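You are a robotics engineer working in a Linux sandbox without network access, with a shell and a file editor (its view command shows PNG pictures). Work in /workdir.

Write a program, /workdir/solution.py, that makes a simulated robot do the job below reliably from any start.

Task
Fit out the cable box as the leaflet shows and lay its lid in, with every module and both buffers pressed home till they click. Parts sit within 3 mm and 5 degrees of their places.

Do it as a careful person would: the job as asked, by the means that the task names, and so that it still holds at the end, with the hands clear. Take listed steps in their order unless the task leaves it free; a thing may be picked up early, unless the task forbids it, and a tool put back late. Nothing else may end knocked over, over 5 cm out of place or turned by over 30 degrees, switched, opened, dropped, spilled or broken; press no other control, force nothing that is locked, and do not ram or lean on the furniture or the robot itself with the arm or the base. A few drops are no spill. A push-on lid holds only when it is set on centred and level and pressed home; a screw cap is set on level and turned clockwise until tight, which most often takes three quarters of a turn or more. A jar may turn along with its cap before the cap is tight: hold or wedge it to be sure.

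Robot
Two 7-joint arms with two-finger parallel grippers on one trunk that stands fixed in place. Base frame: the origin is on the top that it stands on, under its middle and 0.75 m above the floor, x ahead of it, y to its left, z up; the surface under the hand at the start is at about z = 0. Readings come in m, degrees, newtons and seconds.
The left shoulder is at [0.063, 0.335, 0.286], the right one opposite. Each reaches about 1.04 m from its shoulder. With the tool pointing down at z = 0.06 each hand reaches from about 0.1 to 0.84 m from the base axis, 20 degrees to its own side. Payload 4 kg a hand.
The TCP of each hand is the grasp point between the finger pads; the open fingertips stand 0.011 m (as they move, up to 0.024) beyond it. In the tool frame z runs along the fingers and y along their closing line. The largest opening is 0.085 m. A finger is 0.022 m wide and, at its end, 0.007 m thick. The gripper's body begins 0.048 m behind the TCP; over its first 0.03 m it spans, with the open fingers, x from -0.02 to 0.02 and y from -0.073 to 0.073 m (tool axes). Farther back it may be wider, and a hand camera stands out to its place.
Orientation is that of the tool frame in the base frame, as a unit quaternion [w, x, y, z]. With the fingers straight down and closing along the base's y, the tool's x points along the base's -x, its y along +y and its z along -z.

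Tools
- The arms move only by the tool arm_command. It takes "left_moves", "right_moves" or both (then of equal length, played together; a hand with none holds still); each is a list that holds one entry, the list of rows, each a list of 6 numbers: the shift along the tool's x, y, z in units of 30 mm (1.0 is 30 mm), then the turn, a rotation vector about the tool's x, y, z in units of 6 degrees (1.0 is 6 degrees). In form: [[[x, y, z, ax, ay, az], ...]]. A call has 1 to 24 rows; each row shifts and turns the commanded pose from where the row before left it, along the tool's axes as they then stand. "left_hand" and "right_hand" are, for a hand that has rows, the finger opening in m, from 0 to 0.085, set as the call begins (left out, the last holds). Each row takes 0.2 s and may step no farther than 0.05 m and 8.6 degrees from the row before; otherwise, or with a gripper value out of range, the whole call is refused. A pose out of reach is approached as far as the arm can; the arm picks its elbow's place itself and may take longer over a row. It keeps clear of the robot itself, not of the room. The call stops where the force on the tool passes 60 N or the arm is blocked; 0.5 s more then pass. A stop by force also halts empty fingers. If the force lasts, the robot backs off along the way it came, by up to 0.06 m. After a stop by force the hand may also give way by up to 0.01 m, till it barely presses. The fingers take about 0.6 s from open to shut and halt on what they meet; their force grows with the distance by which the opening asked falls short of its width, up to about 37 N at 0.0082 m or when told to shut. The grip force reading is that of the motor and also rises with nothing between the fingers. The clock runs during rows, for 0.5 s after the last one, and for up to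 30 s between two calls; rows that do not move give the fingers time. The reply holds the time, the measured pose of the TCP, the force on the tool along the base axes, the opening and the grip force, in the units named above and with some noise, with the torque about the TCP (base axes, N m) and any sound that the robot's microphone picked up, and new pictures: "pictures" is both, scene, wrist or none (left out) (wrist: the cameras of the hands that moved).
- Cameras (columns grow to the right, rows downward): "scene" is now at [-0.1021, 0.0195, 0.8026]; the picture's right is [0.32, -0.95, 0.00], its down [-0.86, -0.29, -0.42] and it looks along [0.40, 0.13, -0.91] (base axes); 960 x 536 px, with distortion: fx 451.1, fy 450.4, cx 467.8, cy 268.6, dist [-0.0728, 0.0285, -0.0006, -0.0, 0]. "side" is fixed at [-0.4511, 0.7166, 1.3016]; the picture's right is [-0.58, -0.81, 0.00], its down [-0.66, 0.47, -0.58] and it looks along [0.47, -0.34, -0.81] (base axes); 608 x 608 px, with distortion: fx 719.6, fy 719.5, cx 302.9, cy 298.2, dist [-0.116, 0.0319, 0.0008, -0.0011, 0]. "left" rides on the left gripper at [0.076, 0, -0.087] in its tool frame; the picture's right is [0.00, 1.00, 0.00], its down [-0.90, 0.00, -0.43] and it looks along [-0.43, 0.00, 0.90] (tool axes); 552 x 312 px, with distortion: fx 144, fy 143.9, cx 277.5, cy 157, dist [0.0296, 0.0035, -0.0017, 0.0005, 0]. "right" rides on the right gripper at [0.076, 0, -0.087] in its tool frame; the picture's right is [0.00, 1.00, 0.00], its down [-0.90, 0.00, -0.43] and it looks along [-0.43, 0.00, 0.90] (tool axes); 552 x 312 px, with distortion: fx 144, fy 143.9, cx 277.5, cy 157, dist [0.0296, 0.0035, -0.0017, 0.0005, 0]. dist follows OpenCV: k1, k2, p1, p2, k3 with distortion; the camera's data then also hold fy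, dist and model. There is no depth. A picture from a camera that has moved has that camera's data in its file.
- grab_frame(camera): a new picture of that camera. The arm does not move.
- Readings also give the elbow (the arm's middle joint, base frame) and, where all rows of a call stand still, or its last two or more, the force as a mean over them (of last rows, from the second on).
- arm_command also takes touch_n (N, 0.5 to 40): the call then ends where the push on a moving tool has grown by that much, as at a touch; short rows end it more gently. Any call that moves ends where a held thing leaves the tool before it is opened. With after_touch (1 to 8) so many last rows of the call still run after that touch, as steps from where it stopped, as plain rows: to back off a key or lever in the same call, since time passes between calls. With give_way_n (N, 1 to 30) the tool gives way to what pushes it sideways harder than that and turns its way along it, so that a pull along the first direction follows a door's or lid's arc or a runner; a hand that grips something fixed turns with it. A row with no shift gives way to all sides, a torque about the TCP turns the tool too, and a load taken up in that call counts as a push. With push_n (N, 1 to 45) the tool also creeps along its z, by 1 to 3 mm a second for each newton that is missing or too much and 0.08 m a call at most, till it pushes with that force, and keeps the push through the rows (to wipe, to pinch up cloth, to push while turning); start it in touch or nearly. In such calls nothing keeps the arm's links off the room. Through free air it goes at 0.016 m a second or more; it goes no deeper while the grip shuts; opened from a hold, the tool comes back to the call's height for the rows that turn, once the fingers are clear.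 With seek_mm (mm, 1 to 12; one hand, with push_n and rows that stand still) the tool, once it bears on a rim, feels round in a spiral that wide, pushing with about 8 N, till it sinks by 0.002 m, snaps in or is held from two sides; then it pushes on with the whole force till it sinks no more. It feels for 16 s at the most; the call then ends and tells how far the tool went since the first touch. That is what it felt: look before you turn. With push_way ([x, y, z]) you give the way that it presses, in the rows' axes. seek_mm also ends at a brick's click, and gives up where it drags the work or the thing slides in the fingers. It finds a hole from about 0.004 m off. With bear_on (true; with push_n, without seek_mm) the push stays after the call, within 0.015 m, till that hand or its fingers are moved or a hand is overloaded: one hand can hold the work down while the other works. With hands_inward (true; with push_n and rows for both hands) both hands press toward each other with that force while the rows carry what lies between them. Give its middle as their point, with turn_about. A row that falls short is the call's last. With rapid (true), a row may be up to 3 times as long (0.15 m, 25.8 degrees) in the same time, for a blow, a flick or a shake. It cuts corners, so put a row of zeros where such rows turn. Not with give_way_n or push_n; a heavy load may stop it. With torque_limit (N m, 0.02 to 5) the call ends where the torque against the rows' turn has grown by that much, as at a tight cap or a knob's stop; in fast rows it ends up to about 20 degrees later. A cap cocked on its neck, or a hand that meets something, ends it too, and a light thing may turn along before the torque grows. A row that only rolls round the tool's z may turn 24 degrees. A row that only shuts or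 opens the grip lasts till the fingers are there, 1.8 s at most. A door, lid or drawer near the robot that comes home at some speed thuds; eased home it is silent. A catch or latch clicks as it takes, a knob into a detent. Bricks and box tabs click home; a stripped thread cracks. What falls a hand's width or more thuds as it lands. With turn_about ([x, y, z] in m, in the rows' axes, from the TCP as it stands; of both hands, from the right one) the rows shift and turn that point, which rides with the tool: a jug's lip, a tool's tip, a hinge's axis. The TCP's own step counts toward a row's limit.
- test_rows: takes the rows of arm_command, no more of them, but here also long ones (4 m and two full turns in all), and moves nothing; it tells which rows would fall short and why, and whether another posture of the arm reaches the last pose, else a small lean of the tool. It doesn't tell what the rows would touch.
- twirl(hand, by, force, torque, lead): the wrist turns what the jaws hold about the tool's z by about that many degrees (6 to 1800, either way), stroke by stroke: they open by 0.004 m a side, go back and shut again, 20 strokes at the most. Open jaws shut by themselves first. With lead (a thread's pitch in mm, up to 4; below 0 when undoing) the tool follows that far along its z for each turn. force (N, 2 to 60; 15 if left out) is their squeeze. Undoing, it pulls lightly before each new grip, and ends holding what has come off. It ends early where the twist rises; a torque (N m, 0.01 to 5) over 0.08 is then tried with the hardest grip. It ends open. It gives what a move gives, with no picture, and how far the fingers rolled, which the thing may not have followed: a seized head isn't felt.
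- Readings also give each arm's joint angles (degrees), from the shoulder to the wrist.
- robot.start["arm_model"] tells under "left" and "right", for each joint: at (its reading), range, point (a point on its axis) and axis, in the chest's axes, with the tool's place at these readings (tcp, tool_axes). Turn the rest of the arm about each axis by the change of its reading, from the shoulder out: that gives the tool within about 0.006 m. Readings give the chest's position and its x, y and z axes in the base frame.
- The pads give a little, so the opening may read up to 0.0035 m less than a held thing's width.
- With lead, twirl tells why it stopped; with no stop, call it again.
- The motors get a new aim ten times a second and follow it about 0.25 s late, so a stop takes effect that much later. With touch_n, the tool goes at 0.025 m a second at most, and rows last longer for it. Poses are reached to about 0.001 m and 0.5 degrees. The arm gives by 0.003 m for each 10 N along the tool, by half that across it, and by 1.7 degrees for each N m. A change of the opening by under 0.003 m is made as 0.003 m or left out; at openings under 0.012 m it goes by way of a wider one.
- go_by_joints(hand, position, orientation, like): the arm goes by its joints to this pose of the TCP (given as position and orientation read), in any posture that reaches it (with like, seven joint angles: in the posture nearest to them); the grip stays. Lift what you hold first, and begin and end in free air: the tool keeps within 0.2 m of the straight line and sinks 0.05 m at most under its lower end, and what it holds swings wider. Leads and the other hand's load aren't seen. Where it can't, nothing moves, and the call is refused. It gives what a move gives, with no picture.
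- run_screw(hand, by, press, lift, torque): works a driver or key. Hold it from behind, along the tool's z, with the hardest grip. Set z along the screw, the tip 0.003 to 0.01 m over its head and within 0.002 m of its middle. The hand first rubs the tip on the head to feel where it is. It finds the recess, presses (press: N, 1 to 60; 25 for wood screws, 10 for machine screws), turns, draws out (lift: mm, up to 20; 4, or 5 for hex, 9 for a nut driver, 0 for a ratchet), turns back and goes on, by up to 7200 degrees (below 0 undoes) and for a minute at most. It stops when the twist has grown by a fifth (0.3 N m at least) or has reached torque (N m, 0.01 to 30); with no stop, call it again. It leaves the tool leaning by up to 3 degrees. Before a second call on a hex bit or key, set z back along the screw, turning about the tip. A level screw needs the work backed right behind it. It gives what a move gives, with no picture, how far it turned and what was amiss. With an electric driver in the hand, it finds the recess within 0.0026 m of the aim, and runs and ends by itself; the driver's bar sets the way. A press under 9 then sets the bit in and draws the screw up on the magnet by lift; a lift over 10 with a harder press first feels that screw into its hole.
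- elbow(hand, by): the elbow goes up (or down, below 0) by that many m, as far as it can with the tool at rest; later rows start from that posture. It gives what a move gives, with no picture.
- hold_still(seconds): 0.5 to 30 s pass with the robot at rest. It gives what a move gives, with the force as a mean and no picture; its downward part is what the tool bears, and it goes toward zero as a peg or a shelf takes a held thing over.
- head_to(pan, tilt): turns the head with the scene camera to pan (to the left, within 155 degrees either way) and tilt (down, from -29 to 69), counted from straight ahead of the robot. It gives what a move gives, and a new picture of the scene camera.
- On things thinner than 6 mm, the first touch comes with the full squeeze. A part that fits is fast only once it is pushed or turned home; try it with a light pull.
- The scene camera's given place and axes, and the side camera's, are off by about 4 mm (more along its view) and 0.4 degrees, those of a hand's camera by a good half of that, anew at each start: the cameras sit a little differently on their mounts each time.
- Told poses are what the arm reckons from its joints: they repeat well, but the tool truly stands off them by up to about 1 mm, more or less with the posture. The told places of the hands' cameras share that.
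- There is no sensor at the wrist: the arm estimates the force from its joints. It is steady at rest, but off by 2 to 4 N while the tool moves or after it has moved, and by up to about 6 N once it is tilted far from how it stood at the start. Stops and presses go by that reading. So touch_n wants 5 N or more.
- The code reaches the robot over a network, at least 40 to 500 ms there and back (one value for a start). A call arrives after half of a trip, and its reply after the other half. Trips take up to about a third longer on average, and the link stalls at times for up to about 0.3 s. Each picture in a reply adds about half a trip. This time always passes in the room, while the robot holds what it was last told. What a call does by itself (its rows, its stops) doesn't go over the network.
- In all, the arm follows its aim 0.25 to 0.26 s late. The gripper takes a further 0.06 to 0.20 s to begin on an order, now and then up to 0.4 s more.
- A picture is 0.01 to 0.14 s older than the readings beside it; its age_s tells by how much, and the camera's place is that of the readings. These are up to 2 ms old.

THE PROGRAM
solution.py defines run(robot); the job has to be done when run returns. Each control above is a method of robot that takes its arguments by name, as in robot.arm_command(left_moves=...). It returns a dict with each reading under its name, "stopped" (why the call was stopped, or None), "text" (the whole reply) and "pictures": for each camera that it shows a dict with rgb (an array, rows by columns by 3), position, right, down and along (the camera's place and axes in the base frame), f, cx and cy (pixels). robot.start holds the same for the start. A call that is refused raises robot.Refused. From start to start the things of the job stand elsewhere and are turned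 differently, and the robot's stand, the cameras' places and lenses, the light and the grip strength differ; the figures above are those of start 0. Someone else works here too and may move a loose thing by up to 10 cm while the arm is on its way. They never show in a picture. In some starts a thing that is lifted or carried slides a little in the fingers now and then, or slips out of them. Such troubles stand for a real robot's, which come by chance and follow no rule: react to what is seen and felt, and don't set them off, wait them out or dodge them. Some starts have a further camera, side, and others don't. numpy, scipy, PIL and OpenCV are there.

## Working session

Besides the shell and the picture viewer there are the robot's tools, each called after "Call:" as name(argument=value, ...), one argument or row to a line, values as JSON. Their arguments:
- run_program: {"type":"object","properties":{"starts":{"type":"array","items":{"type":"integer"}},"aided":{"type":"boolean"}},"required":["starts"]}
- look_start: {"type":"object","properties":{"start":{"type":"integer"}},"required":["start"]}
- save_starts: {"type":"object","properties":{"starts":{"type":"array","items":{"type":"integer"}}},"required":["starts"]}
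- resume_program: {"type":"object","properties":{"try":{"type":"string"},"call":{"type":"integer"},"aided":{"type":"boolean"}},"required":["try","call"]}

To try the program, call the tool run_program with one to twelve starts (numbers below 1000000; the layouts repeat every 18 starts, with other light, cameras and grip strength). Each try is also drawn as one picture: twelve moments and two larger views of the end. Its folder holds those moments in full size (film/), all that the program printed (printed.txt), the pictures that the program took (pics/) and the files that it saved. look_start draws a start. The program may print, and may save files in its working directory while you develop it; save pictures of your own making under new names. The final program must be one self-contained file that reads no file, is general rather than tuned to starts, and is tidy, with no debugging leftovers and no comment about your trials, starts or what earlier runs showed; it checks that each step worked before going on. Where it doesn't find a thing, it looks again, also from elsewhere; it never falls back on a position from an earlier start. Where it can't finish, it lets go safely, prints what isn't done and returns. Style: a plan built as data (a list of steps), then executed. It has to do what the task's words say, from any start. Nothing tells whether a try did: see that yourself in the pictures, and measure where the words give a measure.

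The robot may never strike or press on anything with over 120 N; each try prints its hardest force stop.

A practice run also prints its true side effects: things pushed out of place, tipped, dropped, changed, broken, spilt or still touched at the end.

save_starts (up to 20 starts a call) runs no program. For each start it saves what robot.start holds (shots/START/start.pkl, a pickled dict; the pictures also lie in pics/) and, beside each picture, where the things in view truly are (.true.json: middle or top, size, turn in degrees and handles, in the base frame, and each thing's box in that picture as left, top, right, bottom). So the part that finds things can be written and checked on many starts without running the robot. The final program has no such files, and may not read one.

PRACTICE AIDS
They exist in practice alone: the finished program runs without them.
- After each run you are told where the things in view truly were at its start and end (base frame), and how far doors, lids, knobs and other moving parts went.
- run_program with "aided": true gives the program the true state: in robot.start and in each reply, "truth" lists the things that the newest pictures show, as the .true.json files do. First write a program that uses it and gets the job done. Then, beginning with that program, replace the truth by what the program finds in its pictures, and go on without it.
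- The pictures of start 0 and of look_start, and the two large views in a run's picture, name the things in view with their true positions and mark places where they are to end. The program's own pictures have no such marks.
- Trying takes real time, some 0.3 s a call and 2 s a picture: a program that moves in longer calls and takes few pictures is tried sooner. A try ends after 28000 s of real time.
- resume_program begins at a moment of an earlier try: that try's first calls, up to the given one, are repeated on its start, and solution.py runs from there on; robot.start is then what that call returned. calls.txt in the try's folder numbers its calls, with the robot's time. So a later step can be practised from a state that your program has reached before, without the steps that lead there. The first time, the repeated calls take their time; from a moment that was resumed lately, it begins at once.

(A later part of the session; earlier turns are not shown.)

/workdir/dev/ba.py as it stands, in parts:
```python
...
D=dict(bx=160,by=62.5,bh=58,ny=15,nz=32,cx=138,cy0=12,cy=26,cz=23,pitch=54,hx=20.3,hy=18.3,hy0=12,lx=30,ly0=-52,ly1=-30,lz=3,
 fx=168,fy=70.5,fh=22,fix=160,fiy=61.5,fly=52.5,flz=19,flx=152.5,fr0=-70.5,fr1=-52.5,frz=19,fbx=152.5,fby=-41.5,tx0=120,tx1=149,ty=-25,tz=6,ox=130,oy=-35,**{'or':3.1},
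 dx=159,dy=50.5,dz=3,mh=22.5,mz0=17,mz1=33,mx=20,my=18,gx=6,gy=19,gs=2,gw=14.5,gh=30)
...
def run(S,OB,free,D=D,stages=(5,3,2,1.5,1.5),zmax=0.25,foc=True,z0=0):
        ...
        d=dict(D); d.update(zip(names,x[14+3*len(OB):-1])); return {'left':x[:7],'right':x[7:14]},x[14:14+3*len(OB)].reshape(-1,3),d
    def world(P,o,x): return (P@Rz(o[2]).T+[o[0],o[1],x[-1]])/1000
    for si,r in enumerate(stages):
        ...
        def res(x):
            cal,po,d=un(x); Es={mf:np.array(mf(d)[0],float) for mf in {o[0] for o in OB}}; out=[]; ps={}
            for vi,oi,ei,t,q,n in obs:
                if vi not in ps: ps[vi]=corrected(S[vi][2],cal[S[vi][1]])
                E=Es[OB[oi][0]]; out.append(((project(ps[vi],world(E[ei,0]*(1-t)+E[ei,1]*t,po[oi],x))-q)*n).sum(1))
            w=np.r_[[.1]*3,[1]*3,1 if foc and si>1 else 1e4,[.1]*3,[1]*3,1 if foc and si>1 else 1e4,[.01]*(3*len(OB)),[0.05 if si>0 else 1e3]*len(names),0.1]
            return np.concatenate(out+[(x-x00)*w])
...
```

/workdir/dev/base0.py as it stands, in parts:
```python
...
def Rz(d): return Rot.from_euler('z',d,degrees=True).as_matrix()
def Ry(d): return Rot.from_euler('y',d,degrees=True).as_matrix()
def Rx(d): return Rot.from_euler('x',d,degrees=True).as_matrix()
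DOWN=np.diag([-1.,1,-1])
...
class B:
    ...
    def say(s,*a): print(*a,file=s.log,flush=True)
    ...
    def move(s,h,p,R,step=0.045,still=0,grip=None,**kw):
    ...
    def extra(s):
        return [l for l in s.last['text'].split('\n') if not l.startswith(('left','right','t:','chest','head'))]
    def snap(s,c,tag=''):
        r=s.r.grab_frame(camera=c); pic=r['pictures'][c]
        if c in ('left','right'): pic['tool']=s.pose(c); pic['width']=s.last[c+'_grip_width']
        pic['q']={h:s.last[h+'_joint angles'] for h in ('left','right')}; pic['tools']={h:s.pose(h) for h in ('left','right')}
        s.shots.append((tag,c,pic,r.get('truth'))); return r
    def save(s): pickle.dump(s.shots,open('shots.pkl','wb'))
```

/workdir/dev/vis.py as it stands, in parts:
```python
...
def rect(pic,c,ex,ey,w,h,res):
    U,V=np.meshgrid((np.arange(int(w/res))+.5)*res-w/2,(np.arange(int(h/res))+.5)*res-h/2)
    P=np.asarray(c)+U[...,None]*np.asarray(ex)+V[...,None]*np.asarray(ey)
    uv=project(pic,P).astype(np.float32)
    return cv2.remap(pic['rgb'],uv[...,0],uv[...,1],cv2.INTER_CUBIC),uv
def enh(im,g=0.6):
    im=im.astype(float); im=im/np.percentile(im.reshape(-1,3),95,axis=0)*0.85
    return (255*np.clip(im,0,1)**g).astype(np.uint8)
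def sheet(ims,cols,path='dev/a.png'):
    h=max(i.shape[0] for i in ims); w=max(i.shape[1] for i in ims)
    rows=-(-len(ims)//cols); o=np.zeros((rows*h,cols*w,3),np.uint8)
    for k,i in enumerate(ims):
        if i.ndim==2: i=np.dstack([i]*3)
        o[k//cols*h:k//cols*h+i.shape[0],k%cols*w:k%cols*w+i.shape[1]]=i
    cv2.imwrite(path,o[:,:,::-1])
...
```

```bash
cd /workdir; sed -i 's/\[0.05 if si>0 else 1e3\]\*len(names),0.1\]/[0.05 if si>0 else 1e3]*len(names),0.1]/; s/def world(P,o,x): return (P@Rz(o\[2\]).T+\[o\[0\],o\[1\],x\[-1\]\])/def world(P,o,x): return (P@Rz(o[2]).T+[o[0],o[1],z0])/' dev/ba.py
cat > dev/ba1.py <<'EOF'
from ba import *
S=pickle.load(open('runs/004_start0/shots.pkl','rb'))
D.update(cx=140,pitch=55,hx=20.9,hy=18.6,ly0=-50,flz=18,frz=18,fly=51.5,flx=152,fbx=152,tz=5,mz1=33)
OB=[(m_box,(196,121,-90)),(m_frame,(349,359,-89)),(m_lid,(366,-49,-89)),(m_grom,(369,630,25)),(m_mod,(166,-104,101)),(m_mod,(267,-87,-129)),(m_mod,(189,-295,66)),(m_mod,(144,-212,-127)),(m_mod,(48,156,176))]
r=run(S,OB,[k for k in D if k not in('bh','fh')],foc=False); pickle.dump(r,open('dev/ba0.pkl','wb'))
EOF
PYTHONPATH=dev python3 dev/ba1.py
```

```text
Traceback (most recent call last):
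  File "/workdir/dev/ba1.py", line 1, in <module>
    from ba import *
  File "/workdir/dev/ba.py", line 2, in <module>
    from vis import *; from base0 import *
    ^^^^^^^^^^^^^^^^^
  File "/workdir/dev/vis.py", line 1, in <module>
    import numpy as np, cv2, pickle
ModuleNotFoundError: No module named 'cv2'
```

```bash
cd /workdir; python3 dev/ba1.py
```

```text
stage 5 9924 mad 0.439
stage 3 10211 mad 0.219
stage 2 9912 mad 0.214
stage 1.5 9849 mad 0.203
stage 1.5 9824 mad 0.203
{'left': [-0.98, 0.75, 1.11, -0.24, -0.08, -0.12, 0.0], 'right': [0.3, 2.15, 1.29, -0.25, 0.19, -0.01, 0.0]} z 0.0
[[195.8, 121.4, -90.4], [348.5, 358.3, -88.9], [366.5, -49.4, -88.8], [368.4, 629.3, 25.6], [166.4, -103.7, 100.5], [266.9, -86.9, -128.6], [189.5, -294.7, 66.4], [144.0, -212.0, -126.7], [48.3, 155.7, 176.0]]
{'bx': 159.73, 'by': 62.41, 'ny': 14.77, 'nz': 32.12, 'cx': 139.73, 'cy0': 12.05, 'cy': 26.0, 'cz': 23.43, 'pitch': 54.96, 'hx': 20.89, 'hy': 18.56, 'hy0': 11.73, 'lx': 30.09, 'ly0': -49.94, 'ly1': -29.88, 'lz': 4.4, 'fx': 167.46, 'fy': 70.26, 'fix': 160.13, 'fiy': 61.39, 'fly': 51.18, 'flz': 18.01, 'flx': 151.83, 'fr0': -70.52, 'fr1': -52.66, 'frz': 17.92, 'fbx': 152.19, 'fby': -41.62, 'tx0': 120.36, 'tx1': 149.1, 'ty': -25.31, 'tz': 5.54, 'ox': 129.85, 'oy': -35.1, 'or': 3.0, 'dx': 159.14, 'dy': 50.56, 'dz': 3.23, 'mh': 22.19, 'mz0': 16.77, 'mz1': 32.95, 'mx': 20.25, 'my': 18.23, 'gx': 5.78, 'gy': 18.88, 'gs': 1.71, 'gw': 14.61, 'gh': 29.99}
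```

```bash
cd /workdir
cat dev/base0.py > solution.py; cat >> solution.py <<'EOF'
def quat(R):
    q=Rot.from_matrix(R).as_quat(); return [float(q[3]),*map(float,q[:3])]
def run(robot):
    b=B(robot)
    def gj(h,p,R,like=None):
        t=b.last['t']
        try: b.last=robot.go_by_joints(hand=h,position=list(map(float,p)),orientation=quat(R),**({'like':like} if like else {}))
        except robot.Refused as e: b.say('refused',e); return
        b.cmd[h]=(np.array(p,float),R)
        b.say('gj',like,b.last[h+'_joint angles'],b.last[h+'_position'],round(b.last['t']-t,1),b.last['stopped'],b.extra())
    b.move('left',[0.37,0.6,0.3],DOWN)
    r=robot.head_to(pan=0,tilt=5); b.say(r['pictures']['scene']['position'])
    b.move('right',[0.42,0.0,0.62],DOWN)
    for yaw in (0,90):
        for w in (0.085,0.055,0.025,0.0):
            b.move('right',[0.42,0.0,0.62],Rz(yaw)@DOWN,still=5,grip=w); b.snap('scene',(yaw,w))
    b.move('right',[0.42,-0.1,0.4],DOWN,grip=0.085)
    gj('right',[0.3,-0.1,0.35],DOWN)
    gj('right',[0.3,-0.1,0.35],DOWN,[80,20,40,100,-10,70,130])
    gj('right',[0.3,-0.1,0.35],DOWN,[10,20,-40,100,10,70,130])
    gj('right',[0.3,-0.1,0.35],Rz(-90)@DOWN,[44,5,0,100,0,70,-134])
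    gj('right',[0.3,-0.1,0.35],Rz(180)@DOWN,[44,5,0,100,0,70,-44])
    gj('right',[0.3,-0.1,0.35],Rz(180)@DOWN,[-136,-5,180,100,0,70,-44])
    gj('right',[0.3,-0.1,0.35],Rz(180)@DOWN,[44,5,0,100,0,70,-44])
    for w in (0.085,0.07,0.055,0.045,0.03,0.02,0.012,0.006,0):
        b.move('right',[0.3,-0.1,0.25],Rz(180)@DOWN,still=5,grip=w); b.snap('right',w)
    b.move('right',[0.2,0,0.25],Rz(180)@Ry(-30)@DOWN,still=3,grip=0.085); b.snap('right','pole')
    b.move('right',[0.2,0.1,0.25],Rz(180)@DOWN,still=3)
    b.save()
EOF
```

```text
(no output)
```

Call:
run_program(
  starts=[0],
)

```text
start 0: the program ran to its end; ended at 63 s after 48 calls; force stops 0; side effects: none; picture: runs/006_start0/film.png
truly, at the start (base frame, m): cable box middle [0.196, 0.121, 0.029], turned -90.0 degrees; cord grommet middle [0.369, 0.63, 0.015], turned 25.0 degrees; cord grommet middle [-0.009, 0.312, 0.015], turned 19.0 degrees; flap frame middle [0.349, 0.359, 0.011], turned -89.0 degrees; flap lid middle [0.366, -0.049, 0.009], turned -89.0 degrees; switch module middle [0.166, -0.104, 0.016], turned 101.0 degrees; socket module middle [0.267, -0.087, 0.016], turned -129.0 degrees; socket module middle [0.189, -0.295, 0.016], turned 66.0 degrees; charger module middle [0.144, -0.212, 0.016], turned -127.0 degrees; data module middle [0.048, 0.156, 0.016], turned 176.0 degrees; lid buffer middle [0.183, 0.325, 0.006], turned 153.0 degrees; lid buffer middle [0.102, 0.149, 0.006], turned -175.0 degrees; cable box leaflet middle [0.544, 0.168, 0.132], turned -87.0 degrees; buffer holder middle [0.222, 0.426, 0.006], turned -89.0 degrees
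truly, at the end (base frame, m): cable box middle [0.196, 0.121, 0.029], turned -90.0 degrees; cord grommet middle [0.369, 0.63, 0.015], turned 25.0 degrees; cord grommet middle [-0.009, 0.312, 0.015], turned 19.0 degrees; flap frame middle [0.349, 0.359, 0.011], turned -89.0 degrees; flap lid middle [0.366, -0.049, 0.009], turned -89.0 degrees; switch module middle [0.166, -0.104, 0.016], turned 101.0 degrees; socket module middle [0.267, -0.087, 0.016], turned -129.0 degrees; socket module middle [0.189, -0.295, 0.016], turned 66.0 degrees; charger module middle [0.144, -0.212, 0.016], turned -127.0 degrees; data module middle [0.048, 0.156, 0.016], turned 176.0 degrees; lid buffer middle [0.183, 0.325, 0.006], turned 153.0 degrees; lid buffer middle [0.102, 0.149, 0.006], turned -175.0 degrees; buffer holder middle [0.222, 0.426, 0.006], turned -89.0 degrees; cable box leaflet middle [0.544, 0.168, 0.132], turned -87.0 degrees
```

```bash
cd /workdir; grep -v ^move runs/006_start0/log.txt | cut -c1-300; tail -12 runs/006_start0/log.txt | awk '{print $(NF-2),$(NF-1)}' | tr '\n' ';'
python3 - <<'EOF'
import sys; sys.path.insert(0,'dev')
from vis import *
S=pickle.load(open('runs/006_start0/shots.pkl','rb'))
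L=[]
for tag,c,pic,_ in S[:8]:
    if tag in((90,0.055),(90,0.025)): continue
    p,R=pic['tools']['right']; ex=R[:,1] if tag[0]==0 else R[:,0]; res=0.0004
    q=dict(pic); q['rgb']=enh(pic['rgb'],0.5)
    im,_=rect(q,p+R[:,2]*(-0.095),ex,R[:,2],0.24,0.25,res)
    for x in range(-120,120,10):
        u=int((x+120)/.4)
        if x%20==0: cv2.putText(im,str(x),(u-10,10),0,0.35,(255,0,0),1)
        for y in range(-220,31,10):
            v=int((y+220)/.4); cv2.circle(im,(u,v),1,(255,0,0) if x and y else (255,255,0),-1)
            if x==-120: cv2.putText(im,str(y),(0,v+4),0,0.35,(255,0,0),1)
    L.append(im)
sheet(L,3)
EOF
```

```text
[-6.690e-02  1.000e-04  8.918e-01]
gj None [35.2, 3.2, -9.0, 95.3, 0.6, 81.6, 135.8] [0.2993, -0.1, 0.3503] 1.9 None []
gj [80, 20, 40, 100, -10, 70, 130] [60.7, 2.6, 18.2, 96.0, -0.8, 81.7, 137.6] [0.2996, -0.1002, 0.3505] 2.6 None []
gj [10, 20, -40, 100, 10, 70, 130] [7.4, 5.1, -39.4, 94.5, 3.3, 81.7, 132.9] [0.3001, -0.1005, 0.3501] 3.4 None []
gj [44, 5, 0, 100, 0, 70, -134] [-14.0, 40.8, -108.0, 93.9, 38.7, 98.8, -2.2] [0.3002, -0.1, 0.3499] 7.6 None []
gj [44, 5, 0, 100, 0, 70, -44] [40.4, 3.0, -3.2, 95.5, 0.1, 81.5, -43.7] [0.3001, -0.1, 0.3503] 5.6 None []
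refused it found no way there; nothing moved
gj [44, 5, 0, 100, 0, 70, -44] [40.4, 3.0, -3.2, 95.5, 0.1, 81.5, -43.7] [0.3001, -0.1, 0.3502] 0.9 None []
0.9 None;0.0851 41.6;0.0699 43.8;0.0551 45.9;0.0448 48.0;0.03 50.3;0.0201 52.5;0.0122 54.6;0.0061 56.7;0.0 58.8;0.0851 61.0;0.0851 63.1;
```

View /workdir/dev/a.png

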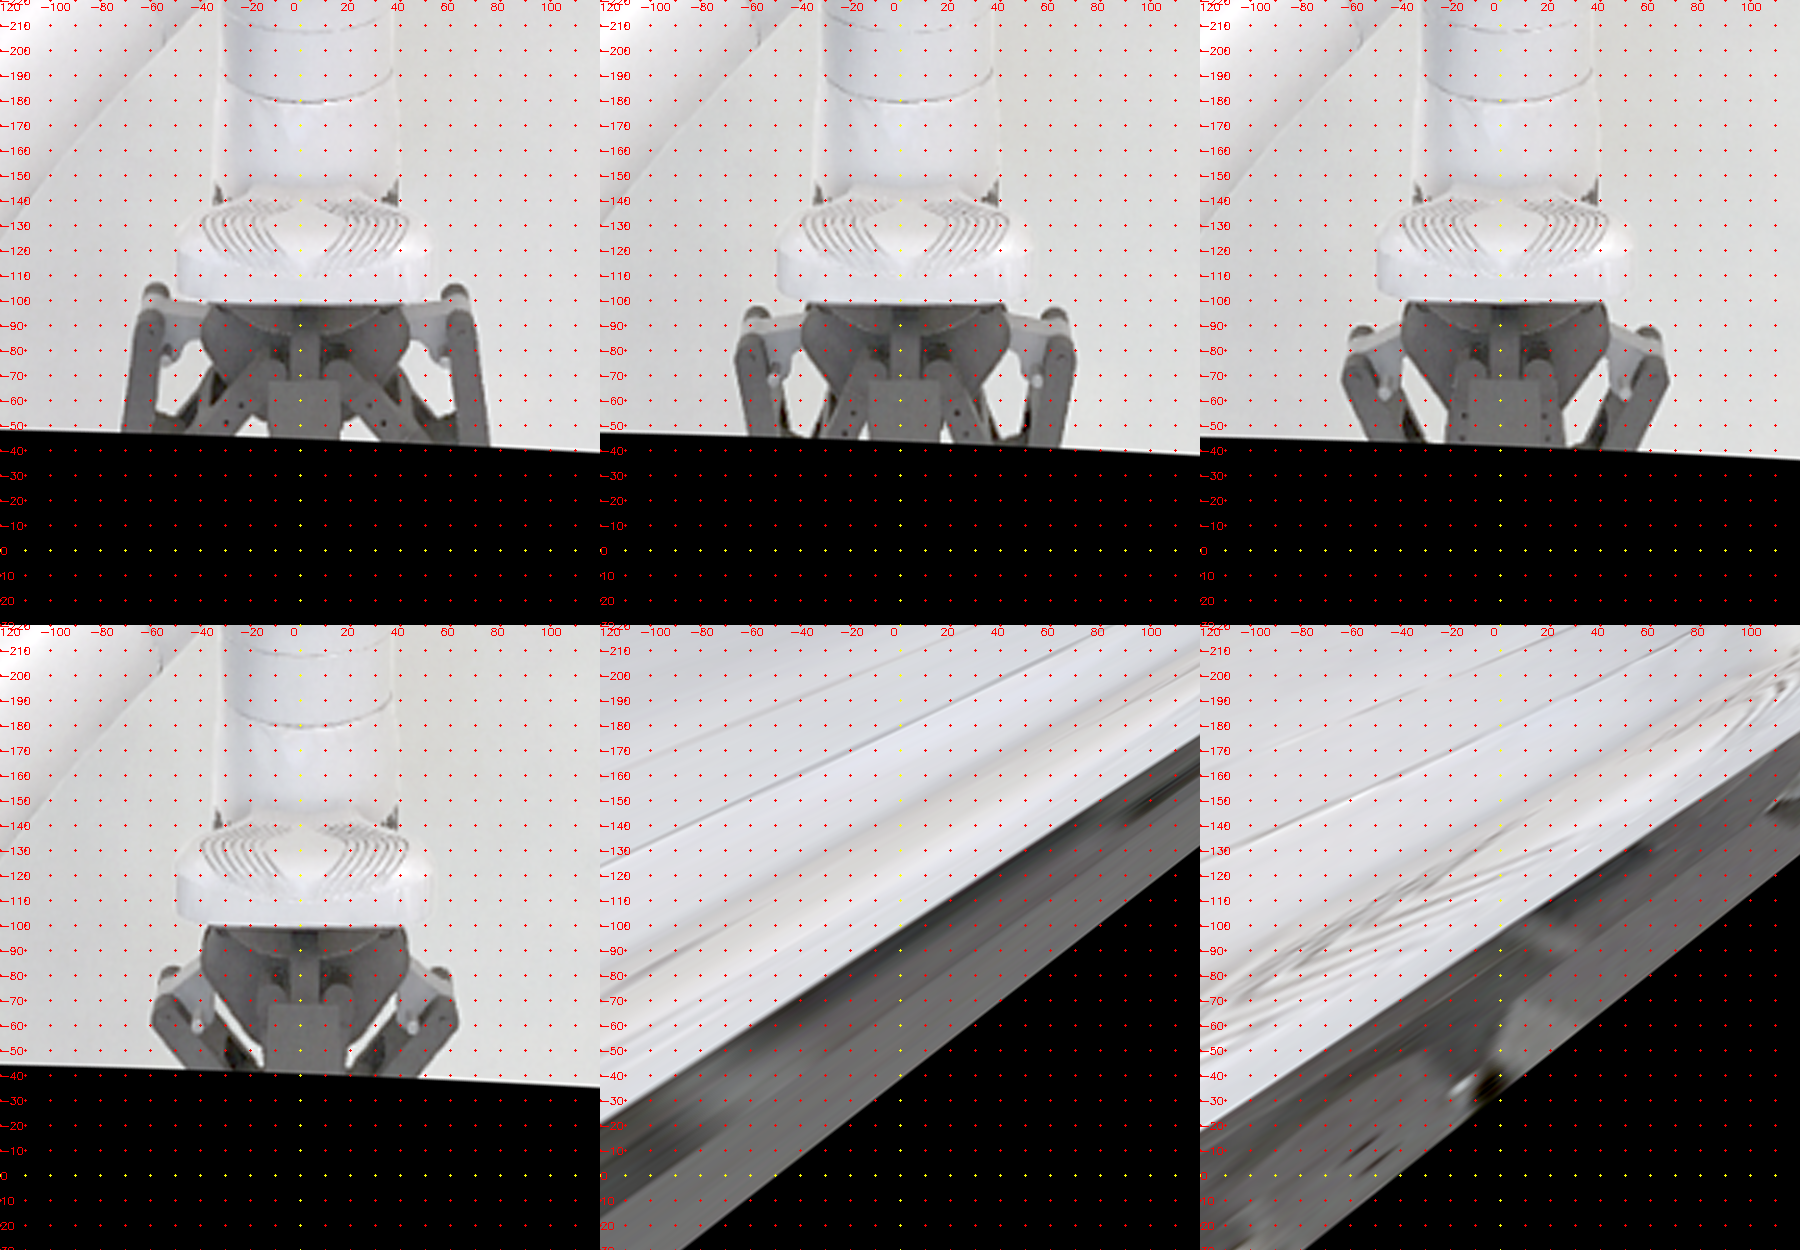

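```bash
cd /workdir; mkdir -p src; cat > src/10_geometry.py <<'EOF'
"""Fit out the cable box as its leaflet shows and lay the lid in.

Lengths are in metres and angles in degrees; tables of sizes are written in millimetres.
A pose is a 4 x 4 matrix in the robot's base frame.
"""
import itertools
from dataclasses import dataclass, field

import cv2
import numpy as np
from scipy import ndimage
from scipy.spatial.transform import Rotation

MM = 0.001
HANDS = ("left", "right")


class Trouble(Exception):
    """A piece of work did not go as planned."""


# ---------------------------------------------------------------- poses

def pose(place=(0, 0, 0), axes=None):
    matrix = np.eye(4)
    matrix[:3, 3] = place
    if axes is not None:
        matrix[:3, :3] = axes
    return matrix


def shift(x=0.0, y=0.0, z=0.0):
    return pose((x, y, z))


def turn(x=0.0, y=0.0, z=0.0):
    return pose(axes=cv2.Rodrigues(np.radians([x, y, z]))[0])


def inverse(frame):
    return pose(-frame[:3, :3].T @ frame[:3, 3], frame[:3, :3].T)


def carry(frame, points):
    """Points given in a frame, as seen from outside it."""
    return np.asarray(points) @ frame[:3, :3].T + frame[:3, 3]


def within(frame, points):
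    """Points given outside a frame, as seen from inside it."""
    return (np.asarray(points) - frame[:3, 3]) @ frame[:3, :3]


def raised(frame, height):
    return shift(z=height) @ frame


def twist(first, second):
    """The turn from one pose to another, as a rotation vector in the axes of the first."""
    return Rotation.from_matrix(first[:3, :3].T @ second[:3, :3]).as_rotvec(degrees=True)


def apart(first, second):
    return float(np.linalg.norm(first[:3, 3] - second[:3, 3]))


def between(first, second, step, angle):
    """Poses along the straight way from the first pose (left out) to the second."""
    spin = twist(first, second)
    count = int(max(1, np.ceil(apart(first, second) / step), np.ceil(np.linalg.norm(spin) / angle)))
    return [pose(first[:3, 3] + (second[:3, 3] - first[:3, 3]) * share, (first @ turn(*spin * share))[:3, :3])
            for share in np.arange(1, count + 1) / count]


def heading(vector):
    return float(np.degrees(np.arctan2(vector[1], vector[0])))


def wrapped(angle, period=360.0):
    return (angle + period / 2) % period - period / 2


def unit(vectors):
    return vectors / (np.linalg.norm(vectors, axis=-1, keepdims=True) + 1e-12)


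def spins(axis, angles):
    """Rotation matrices about one axis, for many angles in radians."""
    cross = np.cross(np.eye(3), axis)
    angles = np.asarray(angles)[..., None, None]
    return np.eye(3) + np.sin(angles) * cross + (1 - np.cos(angles)) * (cross @ cross)
EOF
cat > src/40_chain.py <<'EOF'
# ---------------------------------------------------------------- arm kinematics

class Chain:
    """Forward and inverse kinematics of one arm, for many postures at once."""

    def __init__(self, model, chest):
        self.limits = np.array(model["range"], float)
        self.points = carry(chest, model["point"])
        self.axes = unit(np.array(model["axis"]) @ chest[:3, :3].T)
        self.tool = chest @ pose(model["tcp"], Rotation.from_matrix(np.transpose(model["tool_axes"])).as_matrix())
        tools, points, axes = self.forward(-np.array([model["at"]]))
        self.tool, self.points, self.axes = tools[0], points[0], axes[0]
        self.signs = np.sign(self.axes[np.arange(7), [2, 1, 2, 1, 2, 1, 2]])
        self.shoulder = np.append(self.points[0, :2], self.points[1, 2])
        self.upper, self.fore = np.diff(self.points[[1, 3, 5], 2])
        self.hand = self.tool[2, 3] - self.points[5, 2]

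    def forward(self, postures):
        """Tool poses, joint places and joint axes for rows of joint angles."""
        count = len(postures)
        axes, place = np.tile(np.eye(3), (count, 1, 1)), np.zeros((count, 3))
        joints, ways = [], []
        for point, axis, angles in zip(self.points, self.axes, np.radians(postures).T):
            joints.append(axes @ point + place)
            ways.append(axes @ axis)
            axes = axes @ spins(axis, angles)
            place = joints[-1] - axes @ point
        moved = np.tile(np.eye(4), (count, 1, 1))
        moved[:, :3, :3], moved[:, :3, 3] = axes, place
        return moved @ self.tool, np.stack(joints, 1), np.stack(ways, 1)

    def solve(self, tools, swivel=0.0, bend=1):
        """Postures for tool poses with the upper arm rolled by swivel, and how far each is from a joint's end."""
        tools = np.asarray(tools)
        wrist = tools[:, :3, 3] - self.hand * tools[:, :3, 2] - self.shoulder
        fold = ((wrist ** 2).sum(1) - self.upper ** 2 - self.fore ** 2) / (2 * self.upper * self.fore)
        elbow = np.arccos(np.clip(fold, -0.95, 0.995))
        roll = np.full(len(tools), np.radians(swivel))
        out, aside = self.fore * np.sin(elbow) * np.cos(roll), self.fore * np.sin(elbow) * np.sin(roll)
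        along = self.upper + self.fore * np.cos(elbow)
        lean = np.arccos(np.clip(wrist[:, 2] / np.hypot(out, along), -1, 1)) - np.arctan2(out, along)
        swing = np.arctan2(wrist[:, 1], wrist[:, 0]) - np.arctan2(aside, out * np.cos(lean) + along * np.sin(lean))
        postures = np.degrees(np.column_stack([swing, lean, roll, elbow] + [0 * roll] * 3)) * self.signs
        moving = [0, 1, 3]
        for _ in range(4):
            _, joints, ways = self.forward(postures)
            miss = wrist + self.shoulder - joints[:, 5]
            levers = np.cross(ways[:, moving], joints[:, 5:6] - joints[:, moving])
            step = np.linalg.solve(levers @ levers.transpose(0, 2, 1) + 1e-5 * np.eye(3), levers @ miss[..., None])
            postures[:, moving] += np.clip(np.degrees(step[..., 0]), -10, 10)
        straight, joints, _ = self.forward(postures)
        reached = np.linalg.norm(wrist + self.shoulder - joints[:, 5], axis=1) < MM
        rest = self.tool[:3, :3] @ straight[:, :3, :3].transpose(0, 2, 1) @ tools[:, :3, :3] @ self.tool[:3, :3].T
        postures[:, 4:] = self.signs[4:] * np.degrees(np.column_stack([
            np.arctan2(bend * rest[:, 1, 2], bend * rest[:, 0, 2]),
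            bend * np.arccos(np.clip(rest[:, 2, 2], -1, 1)),
            np.arctan2(bend * rest[:, 2, 1], -bend * rest[:, 2, 0])]))
        postures = wrapped(postures)
        return postures, np.where(reached, self.slack(postures), -1.0)

    def slack(self, postures):
        return np.minimum(postures - self.limits[:, 0], self.limits[:, 1] - postures).min(-1)
EOF
cat > dev/t1.py <<'EOF'
exec(open('src/10_geometry.py').read()); exec(open('src/40_chain.py').read())
import pickle,time
d=pickle.load(open('shots/0/start.pkl','rb'))
C={h:Chain(d['arm_model'][h],pose(d['chest position'],np.transpose(d['chest axes']))) for h in HANDS}
for h in HANDS: print(C[h].points.round(4).tolist(),C[h].signs,C[h].tool.round(3).tolist(),C[h].upper,C[h].fore,C[h].hand)
S=pickle.load(open('runs/004_start0/shots.pkl','rb'))
for h in HANDS:
    q=np.array([s[2]['q'][h] for s in S if s[1]==h]); P=np.array([s[2]['tools'][h][0] for s in S if s[1]==h])
    T=C[h].forward(q)[0]; print(np.abs(T[:,:3,3]-P).max(0))
    for sw,bd in((0,1),(40,1),(0,-1)):
        t=time.time();qq,sl=C[h].solve(T,sw,bd); print(time.time()-t,np.abs(C[h].forward(qq)[0]-T).max(),qq[0].round(0))
EOF
python3 dev/t1.py
cat src/10_geometry.py src/40_chain.py dev/base0.py > solution.py; cat >> dev/base0.py <<'EOF'
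    def gj(b,h,p,R,sw=0,bend=1):
        d=b.r.start
        if not hasattr(b,'C'): b.C={k:Chain(d['arm_model'][k],pose(d['chest position'],np.transpose(d['chest axes']))) for k in HANDS}
        like,sl=b.C[h].solve([pose(p,R)],sw,bend); t=b.last['t']; q=Rot.from_matrix(R).as_quat()
        try: b.last=b.r.go_by_joints(hand=h,position=list(map(float,p)),orientation=[float(q[3]),*map(float,q[:3])],like=like[0].tolist())
        except b.r.Refused as e: b.say('refused',e,like.round(0),sl); return
        b.cmd[h]=(np.array(p,float),R)
        b.say('gj',like[0].round(1),b.last[h+'_joint angles'],b.last[h+'_position'],round(b.last['t']-t,1),b.last['stopped'],b.extra())
EOF
cat src/10_geometry.py src/40_chain.py dev/base0.py > solution.py; cat >> solution.py <<'EOF'
def run(robot):
    b=B(robot)
    b.move('left',[0.37,0.6,0.3],DOWN)
    r=robot.head_to(pan=0,tilt=15); c=r['pictures']['scene']['position']
    b.move('right',[0.36,0.0,0.5],DOWN)
    for yaw in (0,-90):
        R=Rx(90)@Rz(yaw)@DOWN
        b.gj('right',[0.36,0.04,c[2]],R)
        for w in (0.085,0.055,0.025,0.0):
            b.move('right',[0.36,0.04,c[2]],R,still=5,grip=w); b.snap('scene',(yaw,w))
    b.gj('right',[0.36,-0.2,0.4],DOWN)
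    b.move('right',[0.45,-0.25,0.08],DOWN,grip=0.085)
    for w in (0.085,0.07,0.055,0.045,0.03,0.02,0.012,0):
        b.move('right',[0.45,-0.27,0.035],DOWN,still=4,grip=w)
        r=b.move('right',[0.45,-0.27,0.0],DOWN,step=0.002,touch_n=6)
    b.say(r['text'])
    b.move('right',[0.45,-0.27,0.1],DOWN,still=4)
    b.save()
EOF
```

```text
[[0.0599, 0.33, 0.1576], [0.0599, 0.3354, 0.2859], [0.0599, 0.3418, 0.4963], [0.0598, 0.3354, 0.7067], [0.0598, 0.329, 0.9152], [0.0599, 0.3288, 1.0211], [0.0598, 0.3286, 1.1885]] [-1.  1.  1.  1.  1.  1.  1.] [[-1.0, 0.0, -0.0, 0.06], [-0.0, -1.0, -0.0, 0.329], [-0.0, -0.0, 1.0, 1.331], [0.0, 0.0, 0.0, 1.0]] 0.42079071821875685 0.3144014586227609 0.30950010892844015
[[0.0601, -0.33, 0.1576], [0.0601, -0.3354, 0.2859], [0.0601, -0.3418, 0.4963], [0.0601, -0.3353, 0.7067], [0.0601, -0.329, 0.9151], [0.0601, -0.3289, 1.021], [0.0601, -0.3287, 1.1885]] [ 1.  1. -1.  1. -1.  1. -1.] [[-1.0, 0.001, 0.0, 0.06], [-0.001, -1.0, -0.0, -0.329], [0.0, -0.0, 1.0, 1.33], [0.0, 0.0, 0.0, 1.0]] 0.4207919230506845 0.3143070771155645 0.3095000202819729
[0.00089696 0.00062547 0.00052944]
0.0020284652709960938 0.0002696245794244212 [ -41.   44.    0.   94.   -0.   43. -164.]
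0.0016446113586425781 0.00029407036902645567 [ -17.   49.   40.   95.  -39.   51. -132.]
0.00160980224609375 0.0005128398428908554 [-41.  44.   0.  94. 180. -43.  16.]
[0.00088434 0.00064283 0.00066953]
0.0016598701477050781 0.000478301463433055 [ 66.  30.   0.  87.   0.  63. 114.]
0.001585245132446289 0.0005063823871362927 [ 43.  36. -40.  86.  24.  67.  93.]
0.0015556812286376953 0.00047356542027227055 [  66.   30.    0.   87. -180.  -63.  -66.]
```

Call:
run_program(
  starts=[0],
  aided=true,
)

```text
start 0: the program ran to its end; ended at 77 s after 40 calls; force stops 0; side effects: none; picture: runs/007_start0/film.png
truly, at the start (base frame, m): cable box middle [0.196, 0.121, 0.029], turned -90.0 degrees; cord grommet middle [0.369, 0.63, 0.015], turned 25.0 degrees; cord grommet middle [-0.009, 0.312, 0.015], turned 19.0 degrees; flap frame middle [0.349, 0.359, 0.011], turned -89.0 degrees; flap lid middle [0.366, -0.049, 0.009], turned -89.0 degrees; switch module middle [0.166, -0.104, 0.016], turned 101.0 degrees; socket module middle [0.267, -0.087, 0.016], turned -129.0 degrees; socket module middle [0.189, -0.295, 0.016], turned 66.0 degrees; charger module middle [0.144, -0.212, 0.016], turned -127.0 degrees; data module middle [0.048, 0.156, 0.016], turned 176.0 degrees; lid buffer middle [0.183, 0.325, 0.006], turned 153.0 degrees; lid buffer middle [0.102, 0.149, 0.006], turned -175.0 degrees; cable box leaflet middle [0.544, 0.168, 0.132], turned -87.0 degrees; buffer holder middle [0.222, 0.426, 0.006], turned -89.0 degrees
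truly, at the end (base frame, m): cable box middle [0.196, 0.121, 0.029], turned -90.0 degrees; cord grommet middle [0.369, 0.63, 0.015], turned 25.0 degrees; cord grommet middle [-0.009, 0.312, 0.015], turned 19.0 degrees; flap frame middle [0.349, 0.359, 0.011], turned -89.0 degrees; flap lid middle [0.366, -0.049, 0.009], turned -89.0 degrees; switch module middle [0.166, -0.104, 0.016], turned 101.0 degrees; socket module middle [0.267, -0.087, 0.016], turned -129.0 degrees; socket module middle [0.189, -0.295, 0.016], turned 66.0 degrees; charger module middle [0.144, -0.212, 0.016], turned -127.0 degrees; data module middle [0.048, 0.156, 0.016], turned 176.0 degrees; lid buffer middle [0.183, 0.325, 0.006], turned 153.0 degrees; lid buffer middle [0.102, 0.149, 0.006], turned -175.0 degrees; buffer holder middle [0.222, 0.426, 0.006], turned -89.0 degrees; cable box leaflet middle [0.544, 0.168, 0.132], turned -87.0 degrees
```

```bash
cd /workdir; grep -E "^gj|^ref" runs/007_start0/log.txt | cut -c1-300; grep -E "^move right \[ 0.45 -0.27  0.  \]" runs/007_start0/log.txt | sed -E 's/\[[-0-9., ]{30,}\]//' | cut -c30-260
python3 - <<'EOF'
import sys; sys.path.insert(0,'dev')
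from vis import *
S=pickle.load(open('runs/007_start0/shots.pkl','rb'))
L=[]
for tag,c,pic,_ in S[:8]:
    if tag in((-90,0.055),(-90,0.025)): continue
    p,R=pic['tools']['right']; ex=R[:,1] if tag[0]==0 else R[:,0]; res=0.0004
    q=dict(pic); q['rgb']=enh(pic['rgb'],0.5)
    im,_=rect(q,p+R[:,2]*(-0.075),ex,R[:,2],0.24,0.21,res)
    for x in range(-120,120,10):
        u=int((x+120)/.4)
        if x%20==0: cv2.putText(im,str(x),(u-10,10),0,0.35,(255,0,0),1)
        for y in range(-180,31,10):
            v=int((y+180)/.4); cv2.circle(im,(u,v),1,(255,0,0) if x and y else (255,255,0),-1)
            if x==-120: cv2.putText(im,str(y),(0,v+4),0,0.35,(255,0,0),1)
    L.append(im)
sheet(L,3)
EOF
```

```text
gj [ 11.2   5.7   0.   51.3 -83.9  80.6 146.6] [9.1, 5.8, -2.6, 51.3, -83.4, 80.3, 146.5] [0.36, 0.0399, 0.8758] 5.0 None []
gj [ 11.2   5.7   0.   51.3 -83.9  80.6  56.6] [8.9, 5.8, -2.9, 51.2, -83.1, 80.3, 56.6] [0.3599, 0.04, 0.8753] 5.4 None []
gj [ 23.2   1.7   0.   87.8  -0.   90.5 156.8] [15.0, 1.9, -8.7, 87.5, 0.4, 90.6, 156.4] [0.3598, -0.2, 0.4003] 6.0 None []
] err [ 0.2  0.5 10.8] [0.11 0.11 0.23] stopped in row 16 (right hand): the force on the tool changed by as much as was asked; the commanded pose now lies on the row's line, as far along as the tool got  [-0.7, 1.7, 1.3] 0.0851 47.
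] err [ 0.4 -0.2 15.9] [ 0.    0.   -0.34] stopped in row 12 (right hand): the force on the tool changed by as much as was asked; the commanded pose now lies on the row's line, as far along as the tool got  [1.0, 0.4, -0.6] 0.0699 
] err [-0.9 -0.3 19.7] [0.   0.   0.11] stopped in row 10 (right hand): the force on the tool changed by as much as was asked; the commanded pose now lies on the row's line, as far along as the tool got  [0.0, 0.4, 0.3] 0.0551 56.1
] err [ 0.6  0.6 21.5] [0.   0.   0.11] stopped in row 9 (right hand): the force on the tool changed by as much as was asked; the commanded pose now lies on the row's line, as far along as the tool got  [-0.8, 0.9, 0.4] 0.0452 60.1
] err [ 0.1  0.3 23.2] [ 0.   -0.11 -0.34] stopped in row 9 (right hand): the force on the tool changed by as much as was asked; the commanded pose now lies on the row's line, as far along as the tool got  [-0.9, 0.6, 0.3] 0.03 64.
] err [-0.2 -0.5 23.8] [ 0.   -0.11  0.23] stopped in row 8 (right hand): the force on the tool changed by as much as was asked; the commanded pose now lies on the row's line, as far along as the tool got  [-0.4, 0.3, 0.1] 0.0201 6
] err [-0.3  0.  24.2] [ 0.   -0.11  0.23] stopped in row 8 (right hand): the force on the tool changed by as much as was asked; the commanded pose now lies on the row's line, as far along as the tool got  [-0.6, 1.4, 1.0] 0.0122 7
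] err [ 0.1 -0.6 23.9] [ 0.    0.34 -0.34] stopped in row 8 (right hand): the force on the tool changed by as much as was asked; the commanded pose now lies on the row's line, as far along as the tool got  [1.0, 1.0, 0.0] 0.0 75.3 
```

View /workdir/dev/a.png

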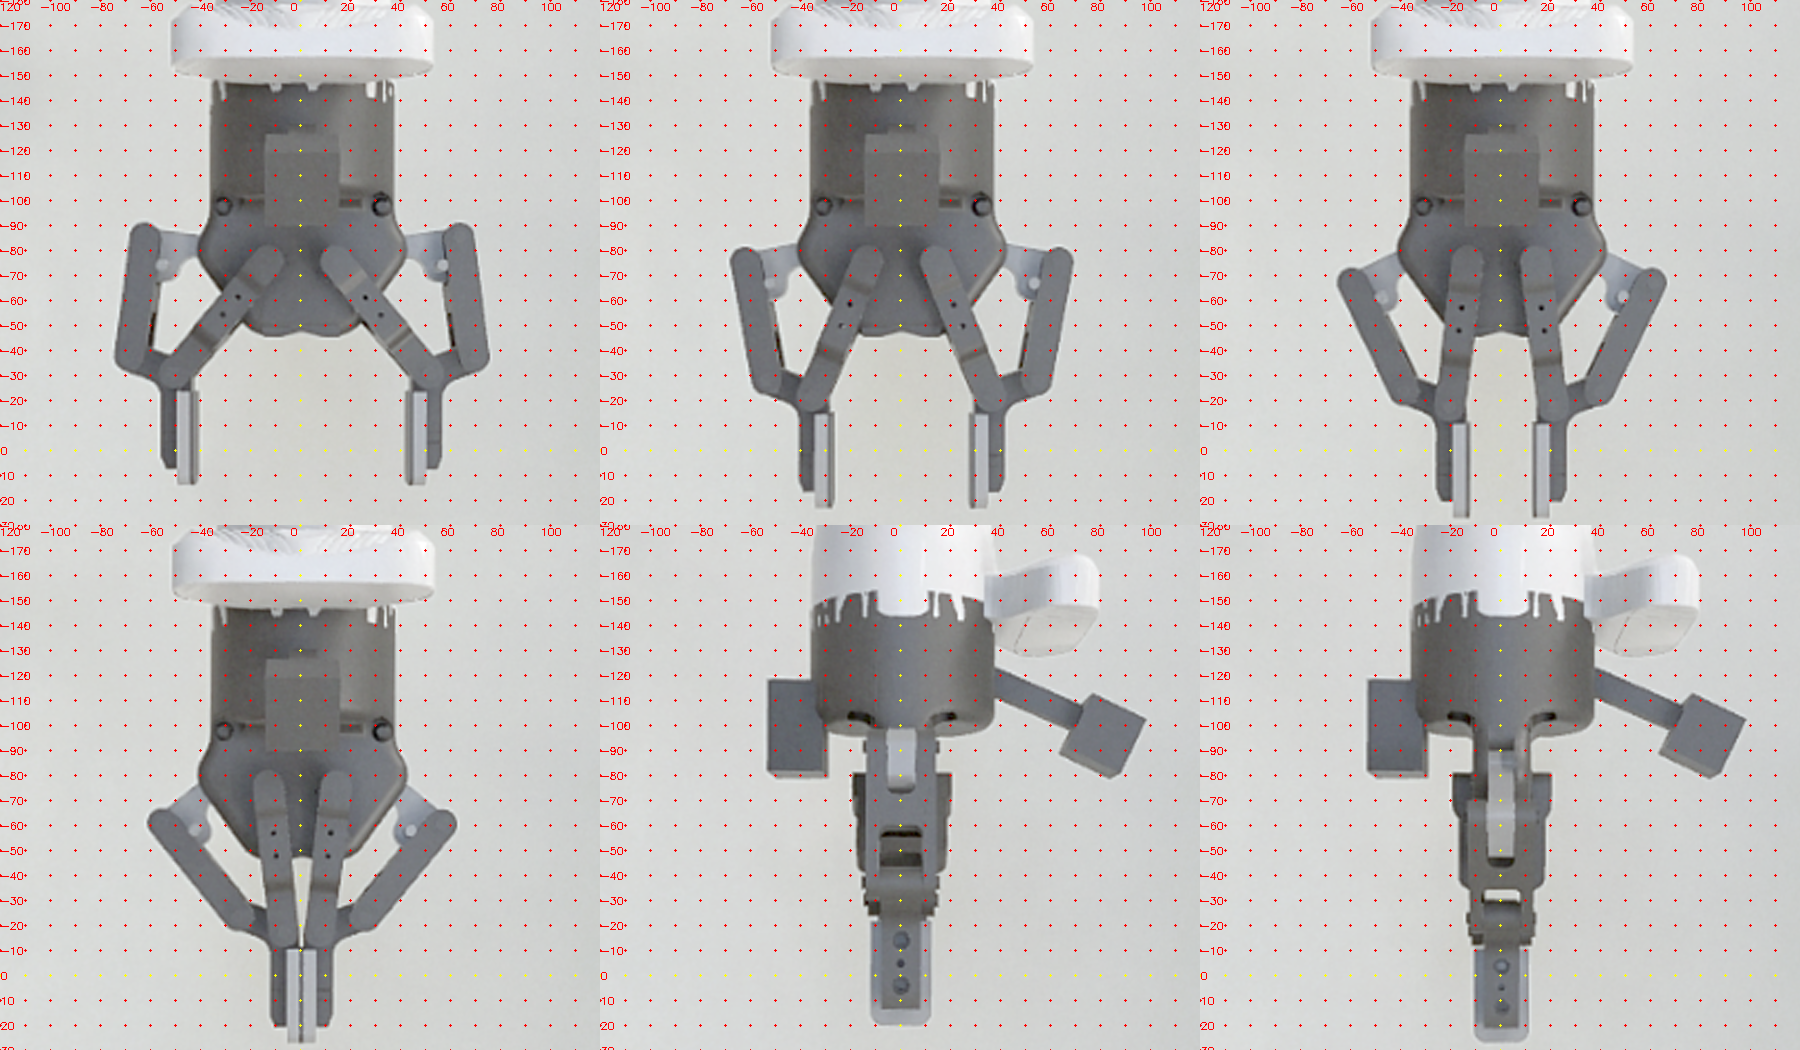

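```bash
cd /workdir
python3 - <<'EOF'
import sys; sys.path.insert(0,'dev')
from vis import *
def gv(i,cam,c,ex,ey,w,h,res,step):
    pic=dict(pickle.load(open(f'shots/{i}/start.pkl','rb'))['pictures'][cam]); pic['rgb']=enh(pic['rgb'],0.55)
    im,_=rect(pic,c,ex,-np.array(ey),w,h,res); c=np.array(c)
    cx,cy=c@ex,c@ey
    for x in np.arange(-1,1,step):
        u=int((x-cx+w/2)/res); cv2.putText(im,f'{x*100:.0f}',(u-8,10),0,0.35,(255,0,0),1)
        for y in np.arange(-1,1.2,step):
            v=int((cy-y+h/2)/res); cv2.circle(im,(u,v),1,(255,0,0),-1); cv2.putText(im,f'{y*100:.0f}',(0,v+4),0,0.35,(255,0,0),1)
    return im
sheet([gv(8,'scene',(-0.12,0,0.28),(1,0,0),(0,0,1),0.4,0.6,0.001,0.04),gv(16,'scene',(-0.12,0,0.28),(1,0,0),(0,0,1),0.4,0.6,0.001,0.04),gv(18,'scene',(-0.2,0,0.5),(1,0,0),(0,0,1),0.8,1.2,0.002,0.1),gv(1,'side',(-0.2,0,0.5),(1,0,0),(0,0,1),0.8,1.2,0.002,0.1),
gv(0,'scene',(0,0.1,0),(1,0,0),(0,1,0),0.4,0.6,0.001,0.04),gv(10,'scene',(0,0,0.1),(1,0,0),(0,1,0),0.4,0.6,0.001,0.04),gv(13,'scene',(0,-0.15,0.28),(0,1,0),(0,0,1),0.44,0.66,0.0011,0.04),gv(8,'scene',(0.06,-0.33,0.28),(1,0,0),(0,0,1),0.4,0.6,0.001,0.04)],4)
EOF
```

```text
(no output)
```

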